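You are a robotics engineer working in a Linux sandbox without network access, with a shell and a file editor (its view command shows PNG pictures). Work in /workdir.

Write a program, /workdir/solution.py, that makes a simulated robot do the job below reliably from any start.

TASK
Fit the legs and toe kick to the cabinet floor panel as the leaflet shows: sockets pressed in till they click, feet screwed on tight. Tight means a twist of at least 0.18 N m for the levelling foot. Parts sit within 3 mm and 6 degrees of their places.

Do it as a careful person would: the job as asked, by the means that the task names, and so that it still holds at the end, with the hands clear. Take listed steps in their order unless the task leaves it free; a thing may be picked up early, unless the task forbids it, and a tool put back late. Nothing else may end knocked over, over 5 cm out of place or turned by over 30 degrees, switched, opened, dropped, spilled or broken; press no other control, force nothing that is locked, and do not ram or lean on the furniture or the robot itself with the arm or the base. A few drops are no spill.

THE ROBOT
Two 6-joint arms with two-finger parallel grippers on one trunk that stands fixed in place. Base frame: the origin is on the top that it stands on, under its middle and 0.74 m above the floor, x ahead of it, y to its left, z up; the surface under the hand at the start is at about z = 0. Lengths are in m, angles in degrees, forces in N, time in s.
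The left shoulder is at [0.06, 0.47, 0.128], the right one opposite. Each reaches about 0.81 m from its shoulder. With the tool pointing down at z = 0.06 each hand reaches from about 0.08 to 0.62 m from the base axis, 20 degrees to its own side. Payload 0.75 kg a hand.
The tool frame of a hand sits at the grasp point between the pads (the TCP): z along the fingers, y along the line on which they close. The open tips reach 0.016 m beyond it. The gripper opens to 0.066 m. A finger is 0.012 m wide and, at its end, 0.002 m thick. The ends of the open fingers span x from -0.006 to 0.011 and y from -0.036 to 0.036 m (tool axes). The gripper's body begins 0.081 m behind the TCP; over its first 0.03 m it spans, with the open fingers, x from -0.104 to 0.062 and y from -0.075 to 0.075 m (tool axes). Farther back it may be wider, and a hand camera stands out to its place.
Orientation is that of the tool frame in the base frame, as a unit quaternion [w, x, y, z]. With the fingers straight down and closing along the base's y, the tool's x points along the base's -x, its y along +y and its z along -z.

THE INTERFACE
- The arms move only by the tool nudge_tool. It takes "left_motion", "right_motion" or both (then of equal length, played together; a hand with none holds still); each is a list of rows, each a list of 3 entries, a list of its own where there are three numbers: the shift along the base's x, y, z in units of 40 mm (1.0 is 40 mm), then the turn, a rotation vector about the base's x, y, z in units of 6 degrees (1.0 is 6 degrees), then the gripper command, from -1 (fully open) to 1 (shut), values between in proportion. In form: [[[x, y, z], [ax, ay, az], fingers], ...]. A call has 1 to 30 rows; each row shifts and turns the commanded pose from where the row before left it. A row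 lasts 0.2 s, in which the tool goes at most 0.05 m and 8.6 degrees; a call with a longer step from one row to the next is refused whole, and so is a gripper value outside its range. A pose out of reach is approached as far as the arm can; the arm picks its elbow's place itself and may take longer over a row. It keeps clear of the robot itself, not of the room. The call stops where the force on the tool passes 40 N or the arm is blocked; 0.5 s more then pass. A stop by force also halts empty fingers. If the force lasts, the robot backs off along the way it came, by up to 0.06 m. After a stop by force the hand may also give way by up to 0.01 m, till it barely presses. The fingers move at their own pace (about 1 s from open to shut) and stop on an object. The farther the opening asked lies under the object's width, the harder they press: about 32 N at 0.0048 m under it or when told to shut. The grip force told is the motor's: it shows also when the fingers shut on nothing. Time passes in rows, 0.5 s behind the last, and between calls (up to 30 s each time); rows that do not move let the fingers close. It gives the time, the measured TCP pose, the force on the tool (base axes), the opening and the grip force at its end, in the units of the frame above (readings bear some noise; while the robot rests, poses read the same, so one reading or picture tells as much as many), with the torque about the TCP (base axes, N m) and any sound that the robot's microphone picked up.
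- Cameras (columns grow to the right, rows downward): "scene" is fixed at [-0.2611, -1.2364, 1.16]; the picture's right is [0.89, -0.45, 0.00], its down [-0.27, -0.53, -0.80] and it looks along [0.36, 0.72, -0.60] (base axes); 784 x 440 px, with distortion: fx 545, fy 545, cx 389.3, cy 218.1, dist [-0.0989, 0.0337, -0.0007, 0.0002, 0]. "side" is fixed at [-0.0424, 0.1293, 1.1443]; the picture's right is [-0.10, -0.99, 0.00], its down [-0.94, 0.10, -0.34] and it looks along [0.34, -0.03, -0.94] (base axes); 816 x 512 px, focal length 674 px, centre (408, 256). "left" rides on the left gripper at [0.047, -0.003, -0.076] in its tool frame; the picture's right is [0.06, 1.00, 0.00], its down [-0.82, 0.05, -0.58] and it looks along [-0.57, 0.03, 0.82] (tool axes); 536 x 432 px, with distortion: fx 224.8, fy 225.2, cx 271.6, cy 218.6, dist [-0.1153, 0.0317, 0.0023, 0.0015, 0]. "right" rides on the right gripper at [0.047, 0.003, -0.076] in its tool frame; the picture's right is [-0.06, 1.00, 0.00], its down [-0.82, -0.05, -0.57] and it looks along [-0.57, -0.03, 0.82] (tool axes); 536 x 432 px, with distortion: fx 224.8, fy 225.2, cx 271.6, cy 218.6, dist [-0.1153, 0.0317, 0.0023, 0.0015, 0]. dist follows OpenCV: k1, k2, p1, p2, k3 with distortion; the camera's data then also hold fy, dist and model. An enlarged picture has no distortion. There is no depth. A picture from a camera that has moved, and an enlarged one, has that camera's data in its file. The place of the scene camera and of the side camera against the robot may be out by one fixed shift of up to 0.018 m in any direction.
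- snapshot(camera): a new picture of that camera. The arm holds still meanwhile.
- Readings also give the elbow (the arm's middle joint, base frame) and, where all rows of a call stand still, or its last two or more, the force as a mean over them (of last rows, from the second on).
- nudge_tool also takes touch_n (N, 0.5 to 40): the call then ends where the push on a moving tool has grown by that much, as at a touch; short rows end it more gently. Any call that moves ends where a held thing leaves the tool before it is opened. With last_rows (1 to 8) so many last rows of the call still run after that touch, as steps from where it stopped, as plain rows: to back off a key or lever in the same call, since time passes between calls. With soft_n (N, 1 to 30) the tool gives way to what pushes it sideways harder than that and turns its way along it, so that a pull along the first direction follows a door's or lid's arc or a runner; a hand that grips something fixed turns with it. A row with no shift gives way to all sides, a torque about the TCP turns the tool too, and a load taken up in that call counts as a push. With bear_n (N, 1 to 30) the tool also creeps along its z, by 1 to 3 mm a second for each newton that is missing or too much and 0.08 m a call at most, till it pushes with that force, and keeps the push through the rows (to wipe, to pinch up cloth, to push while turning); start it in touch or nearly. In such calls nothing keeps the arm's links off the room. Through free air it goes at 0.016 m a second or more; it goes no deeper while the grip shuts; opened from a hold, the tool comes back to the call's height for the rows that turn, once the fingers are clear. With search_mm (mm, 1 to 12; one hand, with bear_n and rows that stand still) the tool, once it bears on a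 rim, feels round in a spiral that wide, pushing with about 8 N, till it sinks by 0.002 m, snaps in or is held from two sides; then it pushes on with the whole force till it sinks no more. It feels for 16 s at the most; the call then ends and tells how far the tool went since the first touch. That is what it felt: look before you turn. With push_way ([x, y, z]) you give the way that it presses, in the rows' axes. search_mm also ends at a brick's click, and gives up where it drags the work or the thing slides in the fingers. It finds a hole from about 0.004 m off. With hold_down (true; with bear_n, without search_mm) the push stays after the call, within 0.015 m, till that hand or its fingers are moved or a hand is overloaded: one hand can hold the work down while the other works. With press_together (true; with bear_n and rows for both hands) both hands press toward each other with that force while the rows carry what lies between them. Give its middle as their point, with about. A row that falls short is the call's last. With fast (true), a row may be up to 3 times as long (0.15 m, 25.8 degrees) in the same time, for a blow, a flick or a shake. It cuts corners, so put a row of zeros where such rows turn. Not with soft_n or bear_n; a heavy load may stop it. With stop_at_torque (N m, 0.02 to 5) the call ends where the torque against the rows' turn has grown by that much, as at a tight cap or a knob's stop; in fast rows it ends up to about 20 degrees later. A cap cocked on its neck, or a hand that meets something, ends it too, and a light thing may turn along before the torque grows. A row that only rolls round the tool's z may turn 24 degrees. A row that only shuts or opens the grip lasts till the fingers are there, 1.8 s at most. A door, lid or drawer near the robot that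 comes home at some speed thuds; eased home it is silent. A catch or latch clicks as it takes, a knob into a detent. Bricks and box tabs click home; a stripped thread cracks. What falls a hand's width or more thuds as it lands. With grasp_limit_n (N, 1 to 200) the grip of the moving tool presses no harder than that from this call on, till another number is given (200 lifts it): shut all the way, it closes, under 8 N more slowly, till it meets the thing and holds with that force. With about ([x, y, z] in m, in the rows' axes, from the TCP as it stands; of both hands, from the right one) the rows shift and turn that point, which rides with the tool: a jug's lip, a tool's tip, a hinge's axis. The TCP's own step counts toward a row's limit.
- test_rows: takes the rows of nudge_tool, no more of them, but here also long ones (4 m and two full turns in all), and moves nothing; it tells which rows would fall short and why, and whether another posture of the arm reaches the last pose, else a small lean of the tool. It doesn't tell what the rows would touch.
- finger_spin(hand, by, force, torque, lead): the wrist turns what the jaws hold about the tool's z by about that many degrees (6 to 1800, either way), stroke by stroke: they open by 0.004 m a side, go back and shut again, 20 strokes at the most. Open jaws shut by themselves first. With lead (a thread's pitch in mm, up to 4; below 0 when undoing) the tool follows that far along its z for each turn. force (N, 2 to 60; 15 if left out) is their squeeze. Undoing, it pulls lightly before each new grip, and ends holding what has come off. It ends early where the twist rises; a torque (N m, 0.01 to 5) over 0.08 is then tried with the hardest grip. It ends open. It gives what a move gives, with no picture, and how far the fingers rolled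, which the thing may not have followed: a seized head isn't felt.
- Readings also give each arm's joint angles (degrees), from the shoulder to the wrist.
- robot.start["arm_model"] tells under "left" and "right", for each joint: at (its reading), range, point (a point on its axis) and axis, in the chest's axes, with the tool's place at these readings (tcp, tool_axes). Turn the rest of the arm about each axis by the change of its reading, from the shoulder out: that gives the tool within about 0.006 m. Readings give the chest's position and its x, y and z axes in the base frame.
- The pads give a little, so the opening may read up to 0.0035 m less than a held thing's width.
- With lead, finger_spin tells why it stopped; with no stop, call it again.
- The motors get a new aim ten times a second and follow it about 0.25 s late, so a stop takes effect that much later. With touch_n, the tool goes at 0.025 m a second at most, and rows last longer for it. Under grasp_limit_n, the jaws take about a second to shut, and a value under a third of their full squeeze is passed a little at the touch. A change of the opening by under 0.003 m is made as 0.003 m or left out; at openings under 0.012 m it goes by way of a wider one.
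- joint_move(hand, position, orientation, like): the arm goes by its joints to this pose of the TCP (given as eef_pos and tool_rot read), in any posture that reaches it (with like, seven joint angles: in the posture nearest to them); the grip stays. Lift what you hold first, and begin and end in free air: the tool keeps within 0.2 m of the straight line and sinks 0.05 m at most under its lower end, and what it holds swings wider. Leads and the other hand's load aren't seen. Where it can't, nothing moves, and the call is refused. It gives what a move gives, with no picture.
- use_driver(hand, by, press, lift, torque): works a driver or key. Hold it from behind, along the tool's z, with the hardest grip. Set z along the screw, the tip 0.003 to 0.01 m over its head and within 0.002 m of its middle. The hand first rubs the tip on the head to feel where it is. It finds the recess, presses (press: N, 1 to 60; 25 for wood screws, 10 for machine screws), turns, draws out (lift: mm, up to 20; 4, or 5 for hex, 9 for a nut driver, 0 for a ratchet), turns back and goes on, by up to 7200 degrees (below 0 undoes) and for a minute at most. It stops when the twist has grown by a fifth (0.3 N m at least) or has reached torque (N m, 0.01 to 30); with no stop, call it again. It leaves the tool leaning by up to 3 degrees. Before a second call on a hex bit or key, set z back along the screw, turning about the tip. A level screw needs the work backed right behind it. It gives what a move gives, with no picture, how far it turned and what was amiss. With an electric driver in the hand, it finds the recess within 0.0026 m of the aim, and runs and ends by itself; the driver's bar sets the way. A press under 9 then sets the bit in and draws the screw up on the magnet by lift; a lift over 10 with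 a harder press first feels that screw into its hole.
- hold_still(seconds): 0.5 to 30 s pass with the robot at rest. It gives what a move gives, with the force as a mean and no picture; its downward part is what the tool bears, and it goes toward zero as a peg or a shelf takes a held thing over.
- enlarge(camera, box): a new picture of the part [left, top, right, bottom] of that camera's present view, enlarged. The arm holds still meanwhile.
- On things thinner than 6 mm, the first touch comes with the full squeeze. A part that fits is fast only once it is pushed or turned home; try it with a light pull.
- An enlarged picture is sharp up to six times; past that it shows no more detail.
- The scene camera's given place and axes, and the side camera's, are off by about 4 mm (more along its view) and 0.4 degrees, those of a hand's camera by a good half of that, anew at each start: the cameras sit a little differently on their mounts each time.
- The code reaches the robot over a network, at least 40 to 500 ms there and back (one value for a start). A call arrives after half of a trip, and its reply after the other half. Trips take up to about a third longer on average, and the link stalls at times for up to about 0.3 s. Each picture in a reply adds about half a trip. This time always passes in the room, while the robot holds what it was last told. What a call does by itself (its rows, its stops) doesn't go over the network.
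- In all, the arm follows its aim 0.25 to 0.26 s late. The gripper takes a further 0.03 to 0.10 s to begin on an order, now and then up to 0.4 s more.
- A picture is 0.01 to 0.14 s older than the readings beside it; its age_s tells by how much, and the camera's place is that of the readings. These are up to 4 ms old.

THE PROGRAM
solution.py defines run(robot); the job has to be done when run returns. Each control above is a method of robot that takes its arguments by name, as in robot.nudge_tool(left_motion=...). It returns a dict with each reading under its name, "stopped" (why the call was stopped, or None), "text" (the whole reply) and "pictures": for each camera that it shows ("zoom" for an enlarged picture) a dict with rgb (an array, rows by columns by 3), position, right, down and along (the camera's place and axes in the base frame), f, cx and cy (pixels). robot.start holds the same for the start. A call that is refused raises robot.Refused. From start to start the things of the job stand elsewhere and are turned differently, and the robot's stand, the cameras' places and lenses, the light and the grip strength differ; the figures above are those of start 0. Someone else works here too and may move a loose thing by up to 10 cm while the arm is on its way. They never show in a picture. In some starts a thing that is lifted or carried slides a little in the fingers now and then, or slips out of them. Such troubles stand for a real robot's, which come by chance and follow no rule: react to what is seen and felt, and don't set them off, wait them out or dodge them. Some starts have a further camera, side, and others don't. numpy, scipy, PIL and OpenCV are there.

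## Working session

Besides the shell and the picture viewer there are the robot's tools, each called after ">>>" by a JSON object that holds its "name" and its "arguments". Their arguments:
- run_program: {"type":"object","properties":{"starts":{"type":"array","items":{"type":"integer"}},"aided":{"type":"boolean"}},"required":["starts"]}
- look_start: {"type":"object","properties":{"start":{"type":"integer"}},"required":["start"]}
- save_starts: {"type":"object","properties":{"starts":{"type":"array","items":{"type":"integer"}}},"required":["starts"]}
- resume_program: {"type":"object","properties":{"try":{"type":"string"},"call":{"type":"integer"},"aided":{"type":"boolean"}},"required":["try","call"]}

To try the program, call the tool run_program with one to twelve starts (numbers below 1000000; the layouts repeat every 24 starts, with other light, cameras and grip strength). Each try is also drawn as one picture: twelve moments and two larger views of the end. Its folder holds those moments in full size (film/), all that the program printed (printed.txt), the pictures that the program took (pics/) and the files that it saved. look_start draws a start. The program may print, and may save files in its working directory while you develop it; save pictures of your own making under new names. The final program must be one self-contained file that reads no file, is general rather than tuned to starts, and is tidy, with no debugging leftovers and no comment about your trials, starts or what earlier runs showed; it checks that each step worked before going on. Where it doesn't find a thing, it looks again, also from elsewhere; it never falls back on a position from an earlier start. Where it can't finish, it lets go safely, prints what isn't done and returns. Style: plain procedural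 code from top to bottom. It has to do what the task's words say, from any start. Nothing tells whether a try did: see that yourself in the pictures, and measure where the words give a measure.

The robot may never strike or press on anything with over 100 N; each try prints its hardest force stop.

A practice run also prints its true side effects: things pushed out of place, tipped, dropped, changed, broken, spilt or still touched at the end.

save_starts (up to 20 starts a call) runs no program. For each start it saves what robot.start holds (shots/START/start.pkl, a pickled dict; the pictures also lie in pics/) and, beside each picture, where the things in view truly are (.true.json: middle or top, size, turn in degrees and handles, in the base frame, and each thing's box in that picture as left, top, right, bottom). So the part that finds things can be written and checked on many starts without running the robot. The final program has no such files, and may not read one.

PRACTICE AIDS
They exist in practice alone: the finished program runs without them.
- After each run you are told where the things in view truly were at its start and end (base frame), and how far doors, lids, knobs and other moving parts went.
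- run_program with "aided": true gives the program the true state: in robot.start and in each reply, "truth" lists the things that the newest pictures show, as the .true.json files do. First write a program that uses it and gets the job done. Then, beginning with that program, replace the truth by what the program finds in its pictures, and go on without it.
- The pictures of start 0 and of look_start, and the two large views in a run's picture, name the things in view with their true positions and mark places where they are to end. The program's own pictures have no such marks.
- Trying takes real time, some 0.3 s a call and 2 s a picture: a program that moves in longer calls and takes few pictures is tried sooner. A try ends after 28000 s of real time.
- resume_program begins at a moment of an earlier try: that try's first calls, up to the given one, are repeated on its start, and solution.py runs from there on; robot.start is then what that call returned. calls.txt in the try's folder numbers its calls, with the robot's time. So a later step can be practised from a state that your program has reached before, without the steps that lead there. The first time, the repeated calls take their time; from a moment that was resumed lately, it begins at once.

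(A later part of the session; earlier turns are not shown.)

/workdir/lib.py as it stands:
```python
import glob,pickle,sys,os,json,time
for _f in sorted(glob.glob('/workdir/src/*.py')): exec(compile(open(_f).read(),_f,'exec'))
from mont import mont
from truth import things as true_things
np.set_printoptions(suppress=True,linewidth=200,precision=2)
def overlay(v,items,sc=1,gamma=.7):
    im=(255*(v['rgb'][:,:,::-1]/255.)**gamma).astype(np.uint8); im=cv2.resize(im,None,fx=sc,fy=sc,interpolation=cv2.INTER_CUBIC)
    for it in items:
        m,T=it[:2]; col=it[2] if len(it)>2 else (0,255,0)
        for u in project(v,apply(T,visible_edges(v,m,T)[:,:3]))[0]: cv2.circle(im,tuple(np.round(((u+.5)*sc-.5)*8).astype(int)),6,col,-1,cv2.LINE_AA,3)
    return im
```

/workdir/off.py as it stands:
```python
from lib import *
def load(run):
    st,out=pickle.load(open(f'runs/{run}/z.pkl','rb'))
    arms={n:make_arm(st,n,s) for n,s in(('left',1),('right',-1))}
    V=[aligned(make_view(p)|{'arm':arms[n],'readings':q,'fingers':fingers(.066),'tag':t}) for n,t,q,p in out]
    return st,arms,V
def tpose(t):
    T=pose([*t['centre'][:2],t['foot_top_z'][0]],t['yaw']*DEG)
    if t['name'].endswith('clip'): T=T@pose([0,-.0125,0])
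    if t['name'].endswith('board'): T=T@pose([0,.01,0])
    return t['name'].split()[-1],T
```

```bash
    """Note that a part is no longer where it was, so that it is looked for round there."""
    log('lost', thing["kind"], thing["pose"][:3, 3])  #dbg
    world["things"] = all_but(world, thing)
    world["hints"].insert(0, thing["pose"][:3, 3] * [1, 1, 0])
    world["sweeps"] = 0


def track_panel(robot, world, arm):
    """Look where the panel is now; what is fitted to it goes with it. Tells whether it was found."""
    panel, view = world["panel"], look(robot, arm)
    fitted = [thing for thing in all_but(world, arm["load"]) if thing.get("site") is not None]
    model = joined([(SHAPES["panel"], pose())] + [(SHAPES[thing["kind"]] | {"samples": SHAPES[thing["kind"]]["samples"][::3]},
                                                  inv(panel["pose"]) @ thing["pose"]) for thing in fitted])
    if arm["load"] is not None:
        arm["load"]["pose"] = tool_of(arm) @ arm["load"]["hold"]
    blockers = blockers_near(world, panel["pose"], *fitted)

    def guesses():
        yield from ((panel["pose"], reach * MM) for reach in (5, 15, 35))
        for place, _ in candidates([view], "panel", 2, {}):
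            yield place @ pose(yaw=np.pi * (abs(yaw_of(inv(place) @ panel["pose"])) > np.pi / 2)), 20 * MM

    for guess, reach in guesses():
        frame, share, spread = fit([view], model, guess, [reach, reach, MM, 0.2 * DEG, 0.2 * DEG, reach * 5], reach, blockers)
        log('  panel', round(share, 2), rel(frame, panel["pose"]), np.sqrt(np.diag(spread)) / U6)  #dbg
        if share > 0.6:
            shift = levelled(frame, 0) @ inv(panel["pose"])
            for thing in [panel, *fitted]:
                thing["pose"] = shift @ thing["pose"]
            return True
    save(view, [(model, panel["pose"], (0, 255, 0), blockers)], 'nopanel')  #dbg
    return False


def blockers_near(world, frame, *spared):
    """The parts that may hide something at this place, as fit takes them."""
    return [(SHAPES[thing["kind"]]["solids"], thing["pose"], 1.5 * MM) for thing in all_but(world, *spared)
            if thing["kind"] in PARTS and spacing(thing["pose"], frame) < 0.3]
E
cat > src/80_handle.py <<'E'


# ---------------------------------------------------------------- taking and letting go

def clear_of(thing, tool):
    """The pose of the tool, raised till its fingers are above the part."""
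    top = corners_of(thing["kind"], thing["pose"])[:, 2].max()
    return raised(tool, top + 22 * MM - apply(tool, FINGERTIP * UP)[2])


def view_of(robot, world, arm, thing):
    """An enlarged view of a part, with the parts round it marked as hiding it."""
    view = look(robot, arm, corners_of(thing["kind"], thing["pose"]))
    return view | {"blockers": view["blockers"] + blockers_near(world, thing["pose"], thing)}


def gripping(arm, thing):
    return abs(arm["gap"] - (HANDLING[thing["kind"]]["width"] - 1) * MM) < 3 * MM


def approach(robot, world, arm, thing, grasp):
    """Look at a part from above and bring the open fingers down round it. Tells whether they are there."""
    kind = thing["kind"]
    arm["opening"] = HANDLING[kind]["opening"] * MM
    if not travel(robot, world, arm, drawn_in(arm, clear_of(thing, thing["pose"] @ grasp))):
        return False
    view = view_of(robot, world, arm, thing)
    frame, quality = examine([view], kind, thing["pose"])
    log('  seen', kind, round(quality, 2), rel(nearest_turn(kind, frame, thing["pose"]), thing["pose"]))  #dbg
    save(view, [(SHAPES[kind], frame)], 'seen') if quality < 0.85 else None  #dbg
    if quality < LEAST_QUALITY or abs(yaw_of(inv(thing["pose"]) @ nearest_turn(kind, frame, thing["pose"]))) > 50 * DEG:
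        return False
    thing["pose"] = levelled(nearest_turn(kind, frame, thing["pose"]))
    goal = thing["pose"] @ grasp
    above = drawn_in(arm, clear_of(thing, goal))
    offset = difference(above, tool_of(arm))
    if norm(offset[:2]) > 4 * MM or norm(offset[3:]) > 5 * DEG:
        go_straight(robot, arm, above)
    return go_straight(robot, arm, goal) and settle(robot, arm, goal, FINGERTIP * UP, 1.2 * MM)


def take(robot, world, arm, thing, grasp):
    """Grip a part. Tells whether it is in the hand; if not, it has to be found anew."""
    if approach(robot, world, arm, thing, grasp):
        set_fingers(robot, arm, 0)
        log('  gap', round(arm["gap"] / MM, 1), rel(tool_of(arm), thing["pose"] @ grasp))  #dbg
        if gripping(arm, thing):
            arm["load"], thing["hold"] = thing, inv(tool_of(arm)) @ thing["pose"]
            return True
        set_fingers(robot, arm, WIDEST_GAP)
    forget(world, thing)
    return False


def check_load(robot, world, arm):
    """Measure how the part sits in the hand, where it may have slid. Tells whether it was found there."""
    thing = arm["load"]
    kind, thing["pose"] = thing["kind"], tool_of(arm) @ thing["hold"]
    view, tool = view_of(robot, world, arm, thing), tool_of(arm)
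    fits = [fit([view], SHAPES[kind], tool @ thing["hold"], [3 * MM] * 3 + [2 * DEG] * 3, 4 * MM)]
    if fits[0][1] < 0.9 * USUAL_SHARE[kind]:
        fits += [fit([view], SHAPES[kind], turned(tool @ thing["hold"], turn * DEG * tool[:3, 1], apply(tool, FINGERTIP * UP)),
                     [6 * MM] * 3 + [6 * DEG] * 3, 10 * MM) for turn in (0, 12, -12, 25, -25)]
    frame, share, _ = max(fits, key=lambda result: result[1] + 0.05 * (result is fits[0]))
    log('  load', round(share / USUAL_SHARE[kind], 2), rel(nearest_turn(kind, frame, tool @ thing["hold"]), tool @ thing["hold"]), round(arm["gap"] / MM, 1))  #dbg
    save(view, [(SHAPES[kind], frame)], 'held') if len(fits) > 1 else None  #dbg
    if share < LEAST_QUALITY * USUAL_SHARE[kind] or not gripping(arm, thing):
        return False
    thing["pose"] = nearest_turn(kind, frame, thing["pose"])
    thing["hold"] = inv(tool) @ thing["pose"]
    return True


def withdraw(robot, world, arm, thing):
    """Open the fingers, rise and look where the part has stayed. Tells whether it was seen there."""
    kind, arm["load"] = thing["kind"], None
    set_fingers(robot, arm, HANDLING[kind]["opening"] * MM)
    go_straight(robot, arm, drawn_in(arm, clear_of(thing, tool_of(arm))), rest=2)
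    view = view_of(robot, world, arm, thing)
    frame, share, _ = fit([view], SHAPES[kind], levelled(thing["pose"]), [3 * MM] * 3 + [DEG, DEG, 3 * DEG], 5 * MM)
    log('  left', round(share / USUAL_SHARE[kind], 2), rel(frame, thing["pose"]), truth_near(frame, kind))  #dbg
    save(view, [(SHAPES[kind], frame)], 'left') if share < 0.85 * USUAL_SHARE[kind] else None  #dbg
    if share < LEAST_QUALITY * USUAL_SHARE[kind]:
        forget(world, thing)
        return False
    thing["pose"] = levelled(frame)
    thing["site"] = site_of(world, thing)
    return True


def let_go(robot, world, arm):
    thing = arm["load"]
    thing["pose"] = tool_of(arm) @ thing["hold"]
    return withdraw(robot, world, arm, thing)


def lower_to(robot, world, arm, place, height):
    """Bring the held part to this height over a place, measuring on the way how it sits in the hand."""
    thing = arm["load"]
    if not (go_straight(robot, arm, drawn_in(arm, raised(place, height + 10 * MM) @ inv(thing["hold"])), rest=2)
            and check_load(robot, world, arm)):
        return False
    goal = raised(place, height) @ inv(thing["hold"])
    return (in_reach(arm, goal) and go_straight(robot, arm, goal)
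            and settle(robot, arm, goal, thing["hold"][:3, 3], 2 * MM) and gripping(arm, thing))


def carry_over(robot, world, arm, place):
    """Take the held part to carrying height over a place. Tells whether it is still in the hand there."""
    thing = arm["load"]
    goal = ascent(arm, place @ inv(thing["hold"]), hand_points(0, thing))[-1]
    return travel(robot, world, arm, goal) and gripping(arm, thing)


def put_down(robot, world, arm, place):
    """Stand the held part on a free spot, or note that it has slipped out."""
    thing = arm["load"]
    if gripping(arm, thing) and carry_over(robot, world, arm, place):
        lower_to(robot, world, arm, place, 5 * MM)
    if gripping(arm, thing):
        go_straight(robot, arm, drawn_in(arm, raised(place, -2 * MM) @ inv(thing["hold"])), rest=2)
        log('  down', rel(tool_of(arm) @ thing["hold"], place))  #dbg
        let_go(robot, world, arm)
    else:
        thing["pose"], arm["load"] = tool_of(arm) @ thing["hold"], None
        set_fingers(robot, arm, WIDEST_GAP)
        forget(world, thing)
        checkpoint(world, 'dropped')  #dbg


def put_aside(robot, world, arm):
    """Stand the held part on the free spot that is easiest to reach with it."""
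    thing = arm["load"]
    grasp = inv(thing["hold"])
    spots = [turn for spot in free_spots(world, thing["kind"])[:60] for turn in all_turns(thing["kind"], spot)]
    spots = sorted(spots, key=lambda spot: strain(arm, spot @ grasp, 20 * MM))[:12] + [thing["origin"]]
    put_down(robot, world, arm, min(spots, key=lambda spot: strain(arm, spot @ grasp, 20 * MM)
                                    + crowding(world, arm, thing, grasp, spot)))


# ---------------------------------------------------------------- pushing parts home

LIGHT_TOUCH = 4
FRICTION_READING = 3
FEELING_ROUND = [np.zeros(2)] * 2 + [0.6 * MM * np.sqrt(k) * rotation(2.4 * k * UP)[:2, 0] for k in range(1, 9)]


def step_down(robot, arm, goal, advance, freedom, force, guided):
    """Aim the held part lower by advance, and have it push straight down where it can't follow.

    goal: the tool's pose at the present height. freedom: the share of the advance that the part is expected to follow.
    force: what it pushes with now. Once the part is guided, the wrist bears that push and no more, so that nothing
    is pushed sideways.
    """
    joints, point = joints_of(arm), arm["load"]["hold"][:3, 3]
    give = -levers(arm, joints, point)[:, 2] / JOINT_STIFFNESS
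    more = advance * (1 - freedom) / (give ** 2 @ JOINT_STIFFNESS)
    change = inverse(arm, raised(goal, -advance * freedom)) - joints + give * more
    bearing = (give * max(force, 0) - arm["play"])[3:]
    if guided:
        change[3:] += bearing
    else:
        change += swung(arm, goal, point)[0] - inverse(arm, goal)
        change[3:] = np.clip(change[3:], bearing - 1.5 * DEG, bearing + 1.5 * DEG)
    return urge(robot, arm, change)


def insert(robot, arm, place):
    """Lead the held part down to its place, step by step, and press it home.

    Till it is guided it is only just set down, and felt round its place. From there on the hand follows it and
    keeps it upright. Gives whether it has gone in and whether it is home, which a socket is only once it has clicked.
    """
    thing, name = arm["load"], arm["name"]
    hold, rules = thing["hold"], FITS[thing["kind"]]
    sinking = inverse(arm, raised(tool_of(arm), -5 * MM)) - joints_of(arm)
    reply = urge(robot, arm, (np.sign(sinking) * JOINT_PLAY - arm["play"]) * [0, 1, 1, 0, 0, 0])
    freedom, misses, stalls, stuck, home = 1.0, 0, 0, False, False
    for _ in range(60):
        x, y, z = (tool_of(arm) @ hold)[:3, 3]
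        height, force = z - place[2, 3], reply.get(name + "_mean force", reply[name + "_ft_force"])[2] - FRICTION_READING
        guided = height < rules["guided"] * MM
        if thing["kind"] == "socket":
            home = "snap" in reply["text"]
        else:
            home = height < 1.2 * MM and freedom < 0.2 or height < 2.5 * MM and stalls > 1
        if home or misses == len(FEELING_ROUND) or stalls > 1 or height < -4 * MM or not gripping(arm, thing):
            break
        spot = (x, y) if guided else place[:2, 3] + FEELING_ROUND[misses]
        limit = rules["force"] if guided else 0 if stuck else LIGHT_TOUCH
        compliance = levers(arm, joints_of(arm), hold[:3, 3])[:, 2] ** 2 @ (1 / JOINT_STIFFNESS)
        most = 6 * MM if guided or height > (rules["guided"] + 10) * MM and freedom > 0.5 else 3 * MM
        advance = np.clip((limit - force) * compliance * (1 + freedom), -3 * MM, max(most, 5 * compliance * guided))
        reply = step_down(robot, arm, pose([*spot, z], matrix=place[:3, :3]) @ inv(hold), advance, freedom, force, guided)
        sunk = z - (tool_of(arm) @ hold)[2, 3]
        freedom = np.clip(sunk / max(advance, MM), 0, 1)
        pushed = reply.get(name + "_mean force", reply[name + "_ft_force"])[2] - FRICTION_READING
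        stuck = sunk < 0.4 * MM and limit > 0 and pushed > limit - 2
        misses += stuck and not guided
        stalls += stuck and guided or bool(reply["stopped"])
        log('    in', rel(tool_of(arm) @ hold, place), np.array(reply.get(name + "_mean force", 0)), arm["play"] / DEG, round(advance / MM, 1))  #dbg
    urge(robot, arm, -arm["play"])
    log('  inserted', thing["kind"], guided, home, round(height / MM, 1), 'misses', misses, 'force', round(force))  #dbg
    return guided and gripping(arm, thing), home


def release(robot, world, arm, home):
    """Let go of a part that has gone in. It is done if it went home and is then seen on its seat."""
    thing = arm["load"]
    if let_go(robot, world, arm) and thing["site"] is not None:
        offset = off_seat(world, thing, thing["site"])
        thing["done"] = home and thing["kind"] != "foot" and abs(offset[2]) < 3 * MM
        log('  seated', thing["kind"], thing["site"], thing["done"], offset / U6, truth_near(thing["pose"], 'panel'))  #dbg
        thing["pose"] = displaced(thing["pose"], -offset * [1, 1, thing["done"], 1, 1, 1] * thing["done"])


def fit_part(robot, world, arm, site, like):
    """Carry the held part to a site and put it in, turned much like this pose; failing that, put it aside."""
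    thing = arm["load"]
    kind = thing["kind"]
    for _ in range(3):
        if not (carry_over(robot, world, arm, nearest_turn(kind, seat(world, kind, site), like))
                and track_panel(robot, world, arm)):
            break
        place = nearest_turn(kind, seat(world, kind, site), like)
        if not lower_to(robot, world, arm, place, (FITS[kind]["touch"] + 4) * MM):
            break
        checkpoint(world, 'over')  #dbg
        gone_in, home = insert(robot, arm, place)
        if gone_in:
            release(robot, world, arm, home)
            return
        if not gripping(arm, thing):
            break
    put_aside(robot, world, arm)


def press_again(robot, world, thing):
    """Grip a part that is in its site but not home, and press it once more."""
    cost, *way = plan(world, [thing], [thing["pose"]])
    if cost < np.inf and take(robot, world, way[0], thing, way[2]):
        place = nearest_turn(thing["kind"], seat(world, thing["kind"], thing["site"]), thing["pose"])
        release(robot, world, way[0], insert(robot, way[0], place)[1])


# ---------------------------------------------------------------- screwing the feet on

SNUG_TWIST = 0.3
TIGHT_TWIST = 0.65


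def twist_of(arm, reply):
    """The torque with which the wrist's last joint turns clockwise; its friction adds some 0.15 N m."""
    return -tool_of(arm)[:3, 2] @ reply[arm["name"] + "_ft_torque"]


def stroke(robot, arm, path):
    """Turn the gripped foot along these joint angles, slowly once it is snug. Gives the steps made and if it is tight."""
    made, slow = 0, 0
    while made < len(path) - 1:
        if slow:
            goal = joints_of(arm) + (path[made + 1] - path[made]) / 4
            reply = move(robot, arm, [goal], rest=2)
        else:
            reply = move(robot, arm, path[made + 1:], rest=2, stop_at_torque=0.25)
        before, made = made, max(made, int(np.argmin(norm(np.array(path) - joints_of(arm), axis=1))))
        twist = twist_of(arm, reply)
        log('    turn', made, round(twist, 2), slow, np.array(reply[arm["name"] + "_ft_force"]), rel(tool_of(arm), forward(arm, path[made])))  #dbg
        if twist > TIGHT_TWIST:
            return made, True
        slow = 2 if reply["stopped"] or twist > SNUG_TWIST else max(slow - 1, 0)
        if not slow and not reply["stopped"] and before == made == len(path) - 2:
            break
    return made, False


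def screw_tight(robot, world, foot):
    """Screw a foot that sits on its stud down, stroke by stroke. It is done once it is tight and seen to be down."""
    way = plan_strokes(world, foot)
    if way is None:
        return
    arm, grasp, turns = way
    log('strokes', arm["name"], round(tilt_of(grasp) / DEG), len(turns) * 8)  #dbg
    foot["pose"] = pose(foot["pose"][:3, 3], turns[0 if tilt_of(grasp) < DEG else len(turns) // 2])
    if not approach(robot, world, arm, foot, grasp):
        forget(world, foot)
        return
    x, y, height = foot["pose"][:3, 3]
    lowest = seat(world, "foot", foot["site"])[2, 3] - THREAD_LENGTH
    turns_made, tight, at = 0.0, False, 0 if tilt_of(grasp) < DEG else len(turns) // 2
    while not tight and turns_made < 2 * np.pi * (THREAD_LENGTH / THREAD_PITCH + 1.5):
        level = [pose([x, y, height], turn) @ grasp for turn in turns]
        if at:
            pace = 3 if tilt_of(grasp) < DEG else 1
            move(robot, arm, [inverse(arm, tool) for tool in level[:at:pace][::-1]], pace, rest=2)
            settle(robot, arm, level[0], FINGERTIP * UP, 1.2 * MM)
        set_fingers(robot, arm, 0)
        log('  regrip', round(arm["gap"] / MM, 1), round(turns_made / DEG), rel(tool_of(arm), level[0]))  #dbg
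        if not gripping(arm, foot):
            break
        leads = THREAD_PITCH * (turns[0] - turns) / (2 * np.pi)
        at, tight = stroke(robot, arm, [inverse(arm, raised(tool, -lead - 1.5 * MM)) for tool, lead in zip(level, leads)])
        turns_made += max(turns[0] - turns[at], 20 * DEG)
        height = max(height - leads[at], lowest)
        set_fingers(robot, arm, WIDEST_GAP)
    foot["pose"] = pose([x, y, height], turns[at])
    if withdraw(robot, world, arm, foot):
        foot["done"] = tight and foot["site"] is not None and foot["pose"][2, 3] < lowest + 3 * MM
        log('  screwed', tight, round(turns_made / DEG), round((foot["pose"][2, 3] - lowest) / MM, 1), foot["done"], truth_near(foot["pose"], 'panel'))  #dbg
E
cat > src/90_main.py <<'E'


# ---------------------------------------------------------------- the job

def bring(robot, world, loose):
    """Take one of these loose parts to a free site, or to a spot from which it gets there more easily."""
    kind = loose[0]["kind"]
    sites = free_sites(world, kind)
    places = [place for site in sites for place in all_turns(kind, seat(world, kind, site))]
    direct = plan(world, loose, places)
    relay = plan_relay(world, loose, places) if direct[0] > RELAY_COST + 0.5 else direct
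    if min(direct[0], relay[0]) == np.inf:
        log('no plan', kind)  #dbg
        forget(world, loose[0])
        return
    _, arm, thing, grasp, place = relay if relay[0] < direct[0] else direct
    log('plan', kind, round(direct[0], 1), round(relay[0], 1), arm["name"], round(tilt_of(grasp) / DEG), thing["pose"][:3, 3], place[:3, 3])  #dbg
    if take(robot, world, arm, thing, grasp):
        thing["origin"] = thing["pose"]
        if relay[0] < direct[0]:
            put_down(robot, world, arm, place)
        else:
            fit_part(robot, world, arm, min(sites, key=lambda site: spacing(seat(world, kind, site), place)), place)


def carry_out(robot, world, kind):
    """Do one step of the leaflet: fit all parts of this kind. Tells whether they are all done."""
    world["step"] = kind
    for _ in range(8 + 5 * PARTS[kind]):
        while missing(world) and (world["hints"] or world["sweeps"] < (3 if kind in missing(world) else 1)):
            look_again(robot, world)
        checkpoint(world, 'loop')  #dbg
        undone = [thing for thing in of_kind(world, kind) if not thing["done"]]
        begun = [thing for thing in undone if thing["site"] is not None]
        if not undone:
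            break
        if not begun:
            bring(robot, world, undone)
        elif kind == "foot":
            screw_tight(robot, world, begun[0])
        else:
            press_again(robot, world, begun[0])
    return count_done(world, kind) == PARTS[kind]


def count_done(world, kind):
    return sum(thing["done"] for thing in of_kind(world, kind))


def run(robot):
    world = make_world(robot.start)
    if survey(robot, world):
        for kind in PARTS:
            if not carry_out(robot, world, kind):
                break
    else:
        print("The panel was not found.")
    for arm in world["arms"]:
        park(robot, world, arm)
    for kind, total in PARTS.items():
        if count_done(world, kind) < total:
            print(f"Not done: {total - count_done(world, kind)} of {total} of the part '{kind}'.")
E
cat >> dev/h.py <<'E'
def surveyed(world,views):
    for th in world['things'][3:]:
        if SPY.start.get('truth'):
            k,T=min([tpose(t) for t in SPY.start['truth']],key=lambda x:spacing(x[1],th['pose'])); log(th['kind'],k,th['pose'][:3,3],difference(th['pose'],T)[:3]/MM)
        else: log(th['kind'],th['pose'][:3,3],round(yaw_of(th['pose'])/DEG))
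    if os.path.exists('/workdir/keepviews'): pickle.dump((SPY.start,world,[slim(v) for v in views]),open('z.pkl','wb'))
def save_views(world,views): pickle.dump((world,[slim(v) for v in views]),open(f'views{SPY.n}.pkl','wb'))
E
cat > dev/m.py <<'E'
_run=run
def run(robot):
    robot,world=begin(robot)
    if world is None: return _run(robot)
    kinds=list(PARTS)
    for kind in kinds[kinds.index(world['step']):]:
        if not carry_out(robot,world,kind): break
    for arm in world['arms']: park(robot,world,arm)
    log('END',[count_done(world,k) for k in PARTS])
E
sed -i "s/if o or r.get('stopped')/if r.get('stopped')/" dev/h.py
python build.py dev/h.py dev/m.py; wc -l solution.py
cat > pl.py <<'E'
from lay import *
def log(*a): pass
import lib; lib.__dict__['log']=log
def sim(s):
    w=world_of(s); w['step']=None
    for t in w['things']: t['done']=False
    w['things'].append({'kind':'leaflet','pose':pose([max(.56,corners_of('panel',w['panel']['pose'])[:,0].max()+.04),w['panel']['pose'][1,3],0])})
    out=[]; t0=time.time()
    for kind in PARTS:
        for _ in range(10):
            loose=[t for t in of_kind(w,kind) if t['site'] is None]
            if not loose: break
            sites=free_sites(w,kind); places=[p for i in sites for p in all_turns(kind,seat(w,kind,i))]
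            d=plan(w,loose,places); r=plan_relay(w,loose,places) if d[0]>RELAY_COST+.5 else d
            if min(d[0],r[0])==np.inf: out.append('NOPLAN '+kind); break
            c,arm,th,g,pl=r if r[0]<d[0] else d
            th['pose']=pl
            out.append(f"{kind[0]}{'>' if r[0]<d[0] else ''}{arm['name'][0].upper()}{round(tilt_of(g)/DEG)}"+(f"({c:.0f})" if c>6 else ''))
            if r[0]>=d[0]:
                th['site']=site_of(w,th)
                if kind=='foot':
                    way=plan_strokes(w,th); out.append('[none]' if way is None else f"[{way[0]['name'][0].upper()}{round(tilt_of(way[1])/DEG)}:{len(way[2])*8}]"); th['pose']=raised(pl,-.009)
    print(s,' '.join(out),round(time.time()-t0),flush=True)
for s in map(int,sys.argv[1:]): sim(s)
E
(python pl.py $(seq 0 2 23) > /tmp/a.txt &  python pl.py $(seq 1 2 23) > /tmp/b.txt; wait); sort -n /tmp/a.txt /tmp/b.txt
```

```text
1590 solution.py
Still running in the background as job /tmp/bash_jobs.1000/cb945e4ec9cd (pid 4589).
```

```bash
cd /workdir; kill -- -$(cat /tmp/bash_jobs.1000/cb945e4ec9cd/pid) 2>/dev/null; ps aux | grep python | head; cat /tmp/a.txt /tmp/b.txt; ls src dev; wc -l src/* dev/* solution.py; cat build.py; cat pl.py lay.py
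```

```text
agent     4727  0.0  0.0   4320  2668 ?        S    15:48   0:00 grep python
0 sL0 sL0 sL0 sL0 lR0 lR8 l>R0 lL0 l>R0 lL0 cL0 c>L16(8) cR8 bL0 fR0 [L0:320] fL8 [L0:320] fR8 [L16:136] f>R0 fL0 [L0:320] 51
2 sL0 sL0 sL0 s>L0 sR0 lR0 lR0 lR0 l>R0 lL8 cL8 c>L8 cR0 b>L0 bR0 fR0 [R0:320] fR0 [L0:320] fR8 [R0:320] f>R0(7) fL16 [L24:144] 52
4 sL0 s>L0 sR0 s>L0 sR0 NOPLAN socket lR0 lR0 lR0 lR8 cL0 c>L0 cR8 bL0 fR0 [R0:320] fR0 [L0:320] fR0 [R0:320] fR8 [R16:152] 31
6 sL0 sL0 s>L0 sR0 s>L0 sR0 lR0 lR0 l>R0 lL0 l>R0 lL0 cL0 c>L0 cR0 bL0 fR0 [R0:320] fR0 [R0:320] f>R0 fL0 [L0:320] f>R0 fL0 [L0:320] 281
8 sL0 sL0 sL0 sL8 lR0 lR0 lL8 l>R0 lL0 cL0 c>L0 cR0 bL0 fR0 [R0:320] fR0 [R0:320] f>R0 fL0 [L0:320] f>R0 fL0 [L0:320] 299
10 sL0 sL0 sL0 sL0 lR0 l>R0 lL0 l>R0 lL0 l>R0 lL0 cL0 cL8 bL0 fR0 [L0:320] f>R0 fL0 [L0:320] f>R0 fL0 [L0:320] f>R0 fL8 [L8:144] 225
12 sL0 sL0 sL8 s>L0 sR0 lR0 lR0 l>R0 lL0 l>R0 lL0 cL0 c>L0 cR0 bL8 fR0 [R0:320] fR0 [R0:320] f>R0 fL0 [L0:320] f>R0 fL0 [L0:320] 66
14 sL0 sL0 sL0 sL8 lR0 lR0 lR0 l>R0 lL0 cL0 cL8 bL0 fR0 [L8:320] fR0 [R0:320] fR8 [L0:320] f>R0 fL0 [L0:320] 31
16 sL0 sL0 sL0 sL0 lR0 lR8 lL8 l>R0 lL0 cL0 cL8 bL0 fR0 [L0:320] fR8 [L0:320] f>R0 fL0 [L0:320] f>R0 fL0 [L0:320] 197
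18 sL0 sL0 sL0 sL0 lR0 lR0 l>R0 lL0 l>R0 lL0 cL0 cL0 bL0 fR0 [L0:320] fR8 [L0:320] fL16 [L0:320] f>R0 fL8 [L0:320] 249
20 sL0 sL0 sL0 s>L0 sR0 lR0 lR0 l>R0 lL0 lL24(8) cL0 c>L24(13) cR0 bL0 fR0 [R0:320] fR0 [R0:320] f>R0 fL0 [L0:320] NOPLAN foot 98
22 sL0 sL0 sL8 s>L0 sR0 lR0 lR0 l>R0 lL0 l>R0 lL0 cL0 c>L8 cR0 bL0 fR0 [R0:320] fR0 [R0:320] f>R0 fL0 [L0:320] f>R0 fL0 [L0:320] 133
1 sL0 sL0 sL0 sL0 lR0 lL0 lR8 l>R0 lL0 cL0 cL0 bL0 fR0 [L0:320] fR8 [L0:320] f>R0 fL0 [L0:320] f>R8 fL0 [L0:320] 73
3 sL0 sL0 s>L0 sR0 s>L0 sR0 lR0 lR0 l>R0 lL0 l>R0 lL0 cL0 c>L0 cR0 b>L0(6) bR8 fR0 [R0:320] fR0 [R0:320] f>R0 fL0 [L0:320] f>R0 fL0 [L0:320] 80
5 sL0 sL0 sR0 sL8 lR0 lR0 lL0 lL8 cL0 c>L16(10) cR0 bL8 fR0 [R0:320] fR0 [R0:320] f>R0 fL0 [L0:320] f>R0 fL0 [L0:320] 70
7 sL0 sL0 sL0 sL0 lR0 lR0 l>R0 lL0 l>R16(7) lL0 cL0 c>L0 cR0 bL0 fL0 [L0:320] fR0 [L0:320] fR0 [R0:320] f>R0 fL0 [L0:320] 103
9 sL0 sL0 s>L0 sR0 s>L0 sR0 lR0 lR0 lR8 l>R0 lL0 cL0 c>L0 cR0 b>L0(6) bR0 fR0 [R0:320] fR0 [R0:320] fR8 [L0:320] f>R0 fL0 [L0:320] 65
11 sL0 sL0 sL0 sL0 lL0 lL0 lR0 lL24(8) cL0 c>L0 cR0 bL0 fR0 [L0:320] fR0 [R0:320] f>R0 fL0 [L0:320] f>R0 fL0 [L0:320] 253
13 sL0 sL0 s>L0 sR0 sL16 lL0 lR0 lR0 l>R0 lL0 cL0 c>L0 cR0 bL16(6) fR0 [R0:320] fR0 [R0:320] f>R0 fL0 [L0:320] f>R0 fL0 [L0:320] 65
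15 sL0 sL0 sL8 s>L0 sR0 lR0 lR0 l>R0 lL0 l>R16(7) lL0 cL0 c>L8 cR0 bL8 fR0 [R0:320] fR0 [R0:320] f>R0 fL0 [L0:320] f>R0 fL0 [L0:320] 129
17 sL0 sL0 s>L0 sR0 s>L0 sR0 lR0 lR0 lR8 l>R0 lL0 cL0 c>L0 cR0 b>L0 bR0 fR0 [R0:320] fR0 [R0:320] f>R0 fL0 [L0:320] NOPLAN foot 218
19 sL0 sL0 sL0 sL0 lR0 lL0 lL0 lR16 cL0 cL8 bL0 fR0 [L0:320] fR8 [L8:152] f>R0 fL0 [L0:320] f>R0 fL0 [L0:320] 147
21 sL0 sL0 s>L0 sR0 sL16 lR0 lR0 lR0 lR24(8) cL0 c>L8 cR0 b>L0 bR0 fR0 [L0:320] fR0 [R0:320] fR8 [L0:320] fR24(8) [R32:112] 50
23 sL0 sL0 sL0 s>L0 sR0 lR0 lR0 l>R0 lL0 l>R0 lL0 cL0 c>L0 cR0 bL8 fR0 [R0:320] fR0 [R0:320] f>R0 fL0 [L0:320] f>R0 fL0 [L0:320] 186
dev:
collect.py
e1.py
e2.py
e3.py
e4.py
e5.py
e6.py
e7.py
e8.py
e9.py
h.py
m.py

src:
00_head.py
10_geometry.py
20_shapes.py
30_parts.py
40_fit.py
50_arm.py
60_search.py
62_find.py
65_calib.py
70_plan.py
75_survey.py
80_handle.py
90_main.py
    13 src/00_head.py
    58 src/10_geometry.py
    64 src/20_shapes.py
   118 src/30_parts.py
   119 src/40_fit.py
   231 src/50_arm.py
    99 src/60_search.py
    67 src/62_find.py
    53 src/65_calib.py
   168 src/70_plan.py
   163 src/75_survey.py
   309 src/80_handle.py
    62 src/90_main.py
    28 dev/collect.py
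    25 dev/e1.py
    63 dev/e2.py
    16 dev/e3.py
    24 dev/e4.py
    20 dev/e5.py
    15 dev/e6.py
    36 dev/e7.py
    23 dev/e8.py
     9 dev/e9.py
    53 dev/h.py
     9 dev/m.py
  1590 solution.py
  3435 total
import glob,sys,re
s=''.join(open(f).read() for f in sorted(glob.glob('/workdir/src/*.py')))
if sys.argv[1:]==['final']:
    s=''.join(l for l in s.splitlines(True) if not l.rstrip().endswith('#dbg'))
else:
    for f in sys.argv[1:]: s+='\n\n'+open(f).read()
compile(s,'solution.py','exec')
open('/workdir/solution.py','w').write(s)
from lay import *
def log(*a): pass
import lib; lib.__dict__['log']=log
def sim(s):
    w=world_of(s); w['step']=None
    for t in w['things']: t['done']=False
    w['things'].append({'kind':'leaflet','pose':pose([max(.56,corners_of('panel',w['panel']['pose'])[:,0].max()+.04),w['panel']['pose'][1,3],0])})
    out=[]; t0=time.time()
    for kind in PARTS:
        for _ in range(10):
            loose=[t for t in of_kind(w,kind) if t['site'] is None]
            if not loose: break
            sites=free_sites(w,kind); places=[p for i in sites for p in all_turns(kind,seat(w,kind,i))]
            d=plan(w,loose,places); r=plan_relay(w,loose,places) if d[0]>RELAY_COST+.5 else d
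            if min(d[0],r[0])==np.inf: out.append('NOPLAN '+kind); break
            c,arm,th,g,pl=r if r[0]<d[0] else d
            th['pose']=pl
            out.append(f"{kind[0]}{'>' if r[0]<d[0] else ''}{arm['name'][0].upper()}{round(tilt_of(g)/DEG)}"+(f"({c:.0f})" if c>6 else ''))
            if r[0]>=d[0]:
                th['site']=site_of(w,th)
                if kind=='foot':
                    way=plan_strokes(w,th); out.append('[none]' if way is None else f"[{way[0]['name'][0].upper()}{round(tilt_of(way[1])/DEG)}:{len(way[2])*8}]"); th['pose']=raised(pl,-.009)
    print(s,' '.join(out),round(time.time()-t0),flush=True)
for s in map(int,sys.argv[1:]): sim(s)
from off import *
def world_of(s):
    st=pickle.load(open(f'shots/{s}/start.pkl','rb'))
    w=make_world(st)
    for t in true_things(s):
        k,T=tpose(t)
        if k=='panel': w['panel']['pose']=T
        elif k in PARTS: w['things'].append({'kind':k,'pose':T,'site':None})
    return w
if __name__=='__main__':
  for s in range(24):
    w=world_of(s); P=w['panel']['pose']
    out=f"{s:2d} P({P[0,3]:.2f},{P[1,3]:.2f},{yaw_of(P)/DEG:4.0f}) "
    for b in of_kind(w,'board'): out+=f"B({b['pose'][0,3]:.2f},{b['pose'][1,3]:.2f},{yaw_of(b['pose'])/DEG:4.0f}) "
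    for i in range(4):
        S=seat(w,'foot',i); out+=f"| {S[0,3]:.2f},{S[1,3]:5.2f} "+' '.join(f"{norm(S[:2,3]-a['shoulder'][:2]):.2f}" for a in w['arms'])
    print(out, len(w['things'])-4)
```

```bash
cd /workdir; cat src/00_head.py src/10_geometry.py src/20_shapes.py src/30_parts.py
```

```text
"""Fits sockets, legs, clips, toe kick and feet to a cabinet floor panel, guided by the hand cameras."""

import cv2
import numpy as np
from numpy.linalg import inv, norm
from scipy.optimize import least_squares
from scipy.spatial import ConvexHull
from scipy.spatial.transform import Rotation

MM = 0.001
DEG = np.pi / 180
UP = np.array([0.0, 0.0, 1.0])
FAINT_EDGE = 0.008


# ---------------------------------------------------------------- poses (4 x 4 matrices, metres)

def rotation(vector):
    return cv2.Rodrigues(np.asarray(vector, float))[0]


def pose(position=(0, 0, 0), yaw=0.0, matrix=None):
    result = np.eye(4)
    result[:3, :3] = rotation([0, 0, yaw]) if matrix is None else matrix
    result[:3, 3] = position
    return result


def apply(frame, points):
    return np.asarray(points, float) @ frame[:3, :3].T + frame[:3, 3]


def difference(to, start):
    """Shift and rotation vector, in base axes, that lead from one pose to another."""
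    turn = Rotation.from_matrix(to[:3, :3] @ start[:3, :3].T).as_rotvec()
    return np.r_[to[:3, 3] - start[:3, 3], turn]


def displaced(frame, step):
    return pose(frame[:3, 3] + step[:3], matrix=rotation(step[3:]) @ frame[:3, :3])


def raised(frame, height):
    return pose([0, 0, height]) @ frame


def turned(frame, vector, about):
    """The pose rotated by a rotation vector about a point of the base frame."""
    matrix = rotation(vector)
    return pose(about - matrix @ about, matrix=matrix) @ frame


def yaw_of(frame):
    return np.arctan2(frame[1, 0] - frame[0, 1], frame[0, 0] + frame[1, 1])


def tilt_of(frame):
    return np.arccos(min(1.0, abs(frame[2, 2])))


def levelled(frame, height=None):
    x, y, z = frame[:3, 3]
    return pose([x, y, z if height is None else height], yaw_of(frame))


def wrapped(angle, period=2 * np.pi):
    return (angle + period / 2) % period - period / 2


def spacing(one, other):
    return norm(one[:2, 3] - other[:2, 3])


# ---------------------------------------------------------------- shapes (given in millimetres)

def rectangle(width, depth, z, chamfer=0.0, centre=(0, 0)):
    x, y, c = width / 2, depth / 2, chamfer
    corners = [(x, -y), (x, y), (-x, y), (-x, -y)]
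    if chamfer:
        corners = [(x, c - y), (x, y - c), (x - c, y), (c - x, y),
                   (-x, y - c), (-x, c - y), (c - x, -y), (x - c, -y)]
    return np.c_[np.add(corners, centre), np.full(len(corners), z)] * MM


def circle(diameter, z, centre=(0, 0), sides=32):
    angles = np.arange(sides) * 2 * np.pi / sides
    return np.c_[diameter / 2 * np.c_[np.cos(angles), np.sin(angles)] + centre, np.full(sides, z)] * MM


def solid(*outlines):
    """The convex body round these outlines: its corners, faces and edges.

    An edge is (start, end, normals of its two faces, whether it shows between two visible faces).
    """
    hull = ConvexHull(np.concatenate(outlines))
    edges = []
    for i, neighbours in enumerate(hull.neighbors):
        for k, j in enumerate(neighbours):
            one, other = hull.equations[i, :3], hull.equations[j, :3]
            if i < j and one @ other < 0.9999:
                edges.append((*hull.points[np.delete(hull.simplices[i], k)], one, other, one @ other < 0.85))
    return {"corners": hull.points, "faces": np.unique(hull.equations.round(6), axis=0), "edges": edges}


def block(width, depth, bottom, top, chamfer=0.0, centre=(0, 0)):
    return solid(*(rectangle(width, depth, z, chamfer, centre) for z in (bottom, top)))


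def cylinder(diameter, bottom, top, centre=(0, 0), sides=32):
    return solid(*(circle(diameter, z, centre, sides) for z in (bottom, top)))


def opening(outline):
    """The edges of an opening in a face that looks up."""
    return [(a, b, UP, UP, True) for a, b in zip(outline, np.roll(outline, -1, axis=0))]


def shape(solids, openings=(), step=2.0):
    """Solids and sample points along their edges, about one step apart."""
    samples = []
    for a, b, one, other, sharp in [edge for body in solids for edge in body["edges"]] + list(openings):
        count = max(1, round(norm(b - a) / (step * MM)))
        for share in (np.arange(count) + 0.5) / count:
            samples.append(np.r_[a + share * (b - a), (b - a) / norm(b - a), one, other, sharp])
    return {"solids": solids, "samples": np.array(samples)}


def joined(members):
    """One shape made of several, each given with its pose."""
    solids, samples = [], []
    for model, frame in members:
        solids += [{"faces": body["faces"] @ inv(frame)} for body in model["solids"]]
        own = model["samples"]
        samples.append(np.c_[apply(frame, own[:, :3]), own[:, 3:12] @ np.kron(np.eye(3), frame[:3, :3].T), own[:, 12]])
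    return {"solids": solids, "samples": np.concatenate(samples)}


# ---------------------------------------------------------------- the things of the job

PANEL_TOP = 18 * MM
SITES = [(-125, 12), (125, 12), (-125, -98), (125, -98)]
HOLES = [(x + dx, y + dy) for x, y in SITES for dx in (-16, 16) for dy in (-16, 16)]
EYES = [(-125, -19.3), (125, -19.3)]

SHAPES = {
    "panel": shape([block(340, 280, 0, 18)],
                   [edge for hole in HOLES for edge in opening(circle(8.3, 18, hole, 12))], step=5),
    "socket": shape([solid(rectangle(56, 56, 9.5, 6), rectangle(56, 56, 14.5, 6), rectangle(54, 54, 15.5, 5.4)),
                     cylinder(52.6, 15.5, 35)], opening(rectangle(34, 34, 35))),
    "leg": shape([solid(rectangle(24, 24, 0, 1.2), rectangle(30, 30, 3, 3), rectangle(30, 30, 65, 3),
                        rectangle(28, 28, 66, 2.4)), solid(circle(25.7, 66), circle(25.7, 86), circle(23, 88))]),
    "clip": shape([block(40, 40, 0, 14), block(14, 24.5, 0, 7.3, centre=(0, 32.25)),
                   solid(circle(7.8, 7.3, (0, 38), 12), circle(7.8, 24, (0, 38), 12), circle(3, 30, (0, 38), 12))],
                  opening(rectangle(31, 31, 14))),
    "foot": shape([solid(circle(53, 25), circle(53, 35), circle(51, 36)), cylinder(35, 0, 25)]),
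    "board": shape([block(340, 16, 0, 92)] + [cylinder(17.8, 38, 53, eye, 16) for eye in EYES]
                   + [block(40, 1.5, 35, 54.5, centre=(x, -8.75)) for x, _ in EYES],
                   [edge for eye in EYES for edge in opening(circle(9.5, 53, eye, 12))], step=3),
    "leaflet": shape([solid(rectangle(160, 430, 0, centre=(80, 0)), rectangle(10, 430, 270, centre=(150, 0)))], step=20),
    "pole": shape([cylinder(120, 0, 45, sides=12), cylinder(76, 45, 600, sides=12)], step=20),
    "pedestal": shape([cylinder(210, 0, 25, sides=12), cylinder(140, 25, 90, sides=12),
                       cylinder(100, 90, 300, sides=12)], step=20),
}
PARTS = {"socket": 4, "leg": 4, "clip": 2, "board": 1, "foot": 4}

# For each part (mm): the height at which the fingertips hold it, its width there and the opening to come with;
# the headings from which the hand can take it, and how many turns of it look alike.
HANDLING = {
    "socket": {"height": 20, "width": 52, "opening": 66, "headings": range(0, 360, 45), "alike": 4},
    "leg": {"height": 52, "width": 30, "opening": 54, "headings": range(0, 360, 90), "alike": 4},
    "clip": {"height": 6, "width": 40, "opening": 60, "headings": (90, 270), "alike": 1},
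    "board": {"height": 70, "width": 16, "opening": 46, "headings": (0, 180), "alike": 1},
    "foot": {"height": 27, "width": 52, "opening": 66, "headings": range(0, 360, 45), "alike": 8},
}

# For each part (mm and N): its height over the panel's top when it is pushed home, how far above that it may first
# touch, from where on it is guided, and how hard it is pressed at most. A foot is screwed on from there.
FITS = {
    "socket": {"seat": -9, "touch": 9, "guided": 7.7, "force": 33},
    "leg": {"seat": 6, "touch": 20, "guided": 14, "force": 25},
    "clip": {"seat": 26, "touch": 68, "guided": 43, "force": 14},
    "board": {"seat": 0, "touch": 17.5, "guided": 9, "force": 14},
    "foot": {"seat": 81, "touch": 13, "guided": 10, "force": 8},
}
THREAD_PITCH = 3 * MM
THREAD_LENGTH = 9 * MM

HAND_BODY = [block(54, 152, -104, -73), block(56, 50, -138, -86, centre=(-85, 0)),
             block(26, 26, -100, -72, centre=(52, 0)), block(68, 68, -200, -104)]


def fingers(gap):
    """The two fingers in the tool's frame."""
    inner = gap / MM / 2
    return [solid(rectangle(13, 2, 16, centre=(0, side * (inner + 1))),
                  *(rectangle(60, 28, z, centre=(0, side * (inner + 20))) for z in (-52, -80))) for side in (-1, 1)]


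def corners_of(kind, frame):
    return apply(frame, np.concatenate([body["corners"] for body in SHAPES[kind]["solids"]]))


def of_kind(world, kind):
    return [thing for thing in world["things"] if thing["kind"] == kind]


def all_but(world, *spared):
    return [thing for thing in world["things"] if all(thing is not own for own in spared)]


def distance_to(points, things):
    """For each point about how far it is from the nearest of these things; below zero inside one."""
    nearest = np.full(len(points), np.inf)
    for thing in things:
        local = apply(inv(thing["pose"]), points)
        for body in SHAPES[thing["kind"]]["solids"]:
            nearest = np.minimum(nearest, (local @ body["faces"][:, :3].T + body["faces"][:, 3]).max(axis=1))
    return nearest


def nearest_turn(kind, frame, like):
    """Of the poses in which a part looks the same, the one that is turned most like another."""
    turn = yaw_of(inv(like) @ frame)
    period = 2 * np.pi / HANDLING[kind]["alike"]
    return frame @ pose(yaw=(0 if kind == "foot" else wrapped(turn, period)) - turn)


def all_turns(kind, frame):
    return [frame @ pose(yaw=turn) for turn in np.linspace(0, 2 * np.pi, HANDLING[kind]["alike"], endpoint=False)]


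def seat(world, kind, site):
    """The pose of a part that is pushed home at this site. The first two sites are those of the front legs."""
    x, y = (0, 69.3) if kind == "board" else SITES[site]
    return world["panel"]["pose"] @ pose([x * MM, y * MM, PANEL_TOP + FITS[kind]["seat"] * MM])


def free_sites(world, kind):
    return [site for site in range(PARTS[kind]) if all(thing["site"] != site for thing in of_kind(world, kind))]


def off_seat(world, thing, site):
    """The shift and turn by which a part is off its seat at this site."""
    return difference(thing["pose"], nearest_turn(thing["kind"], seat(world, thing["kind"], site), thing["pose"]))


def site_of(world, thing):
    """The site at which a part has gone in, or None."""
    for site in range(PARTS[thing["kind"]]):
        offset = off_seat(world, thing, site)
        if norm(offset[:2]) < 5 * MM and offset[2] < FITS[thing["kind"]]["guided"] * MM and norm(offset[3:]) < 8 * DEG:
            return site
    return None
```

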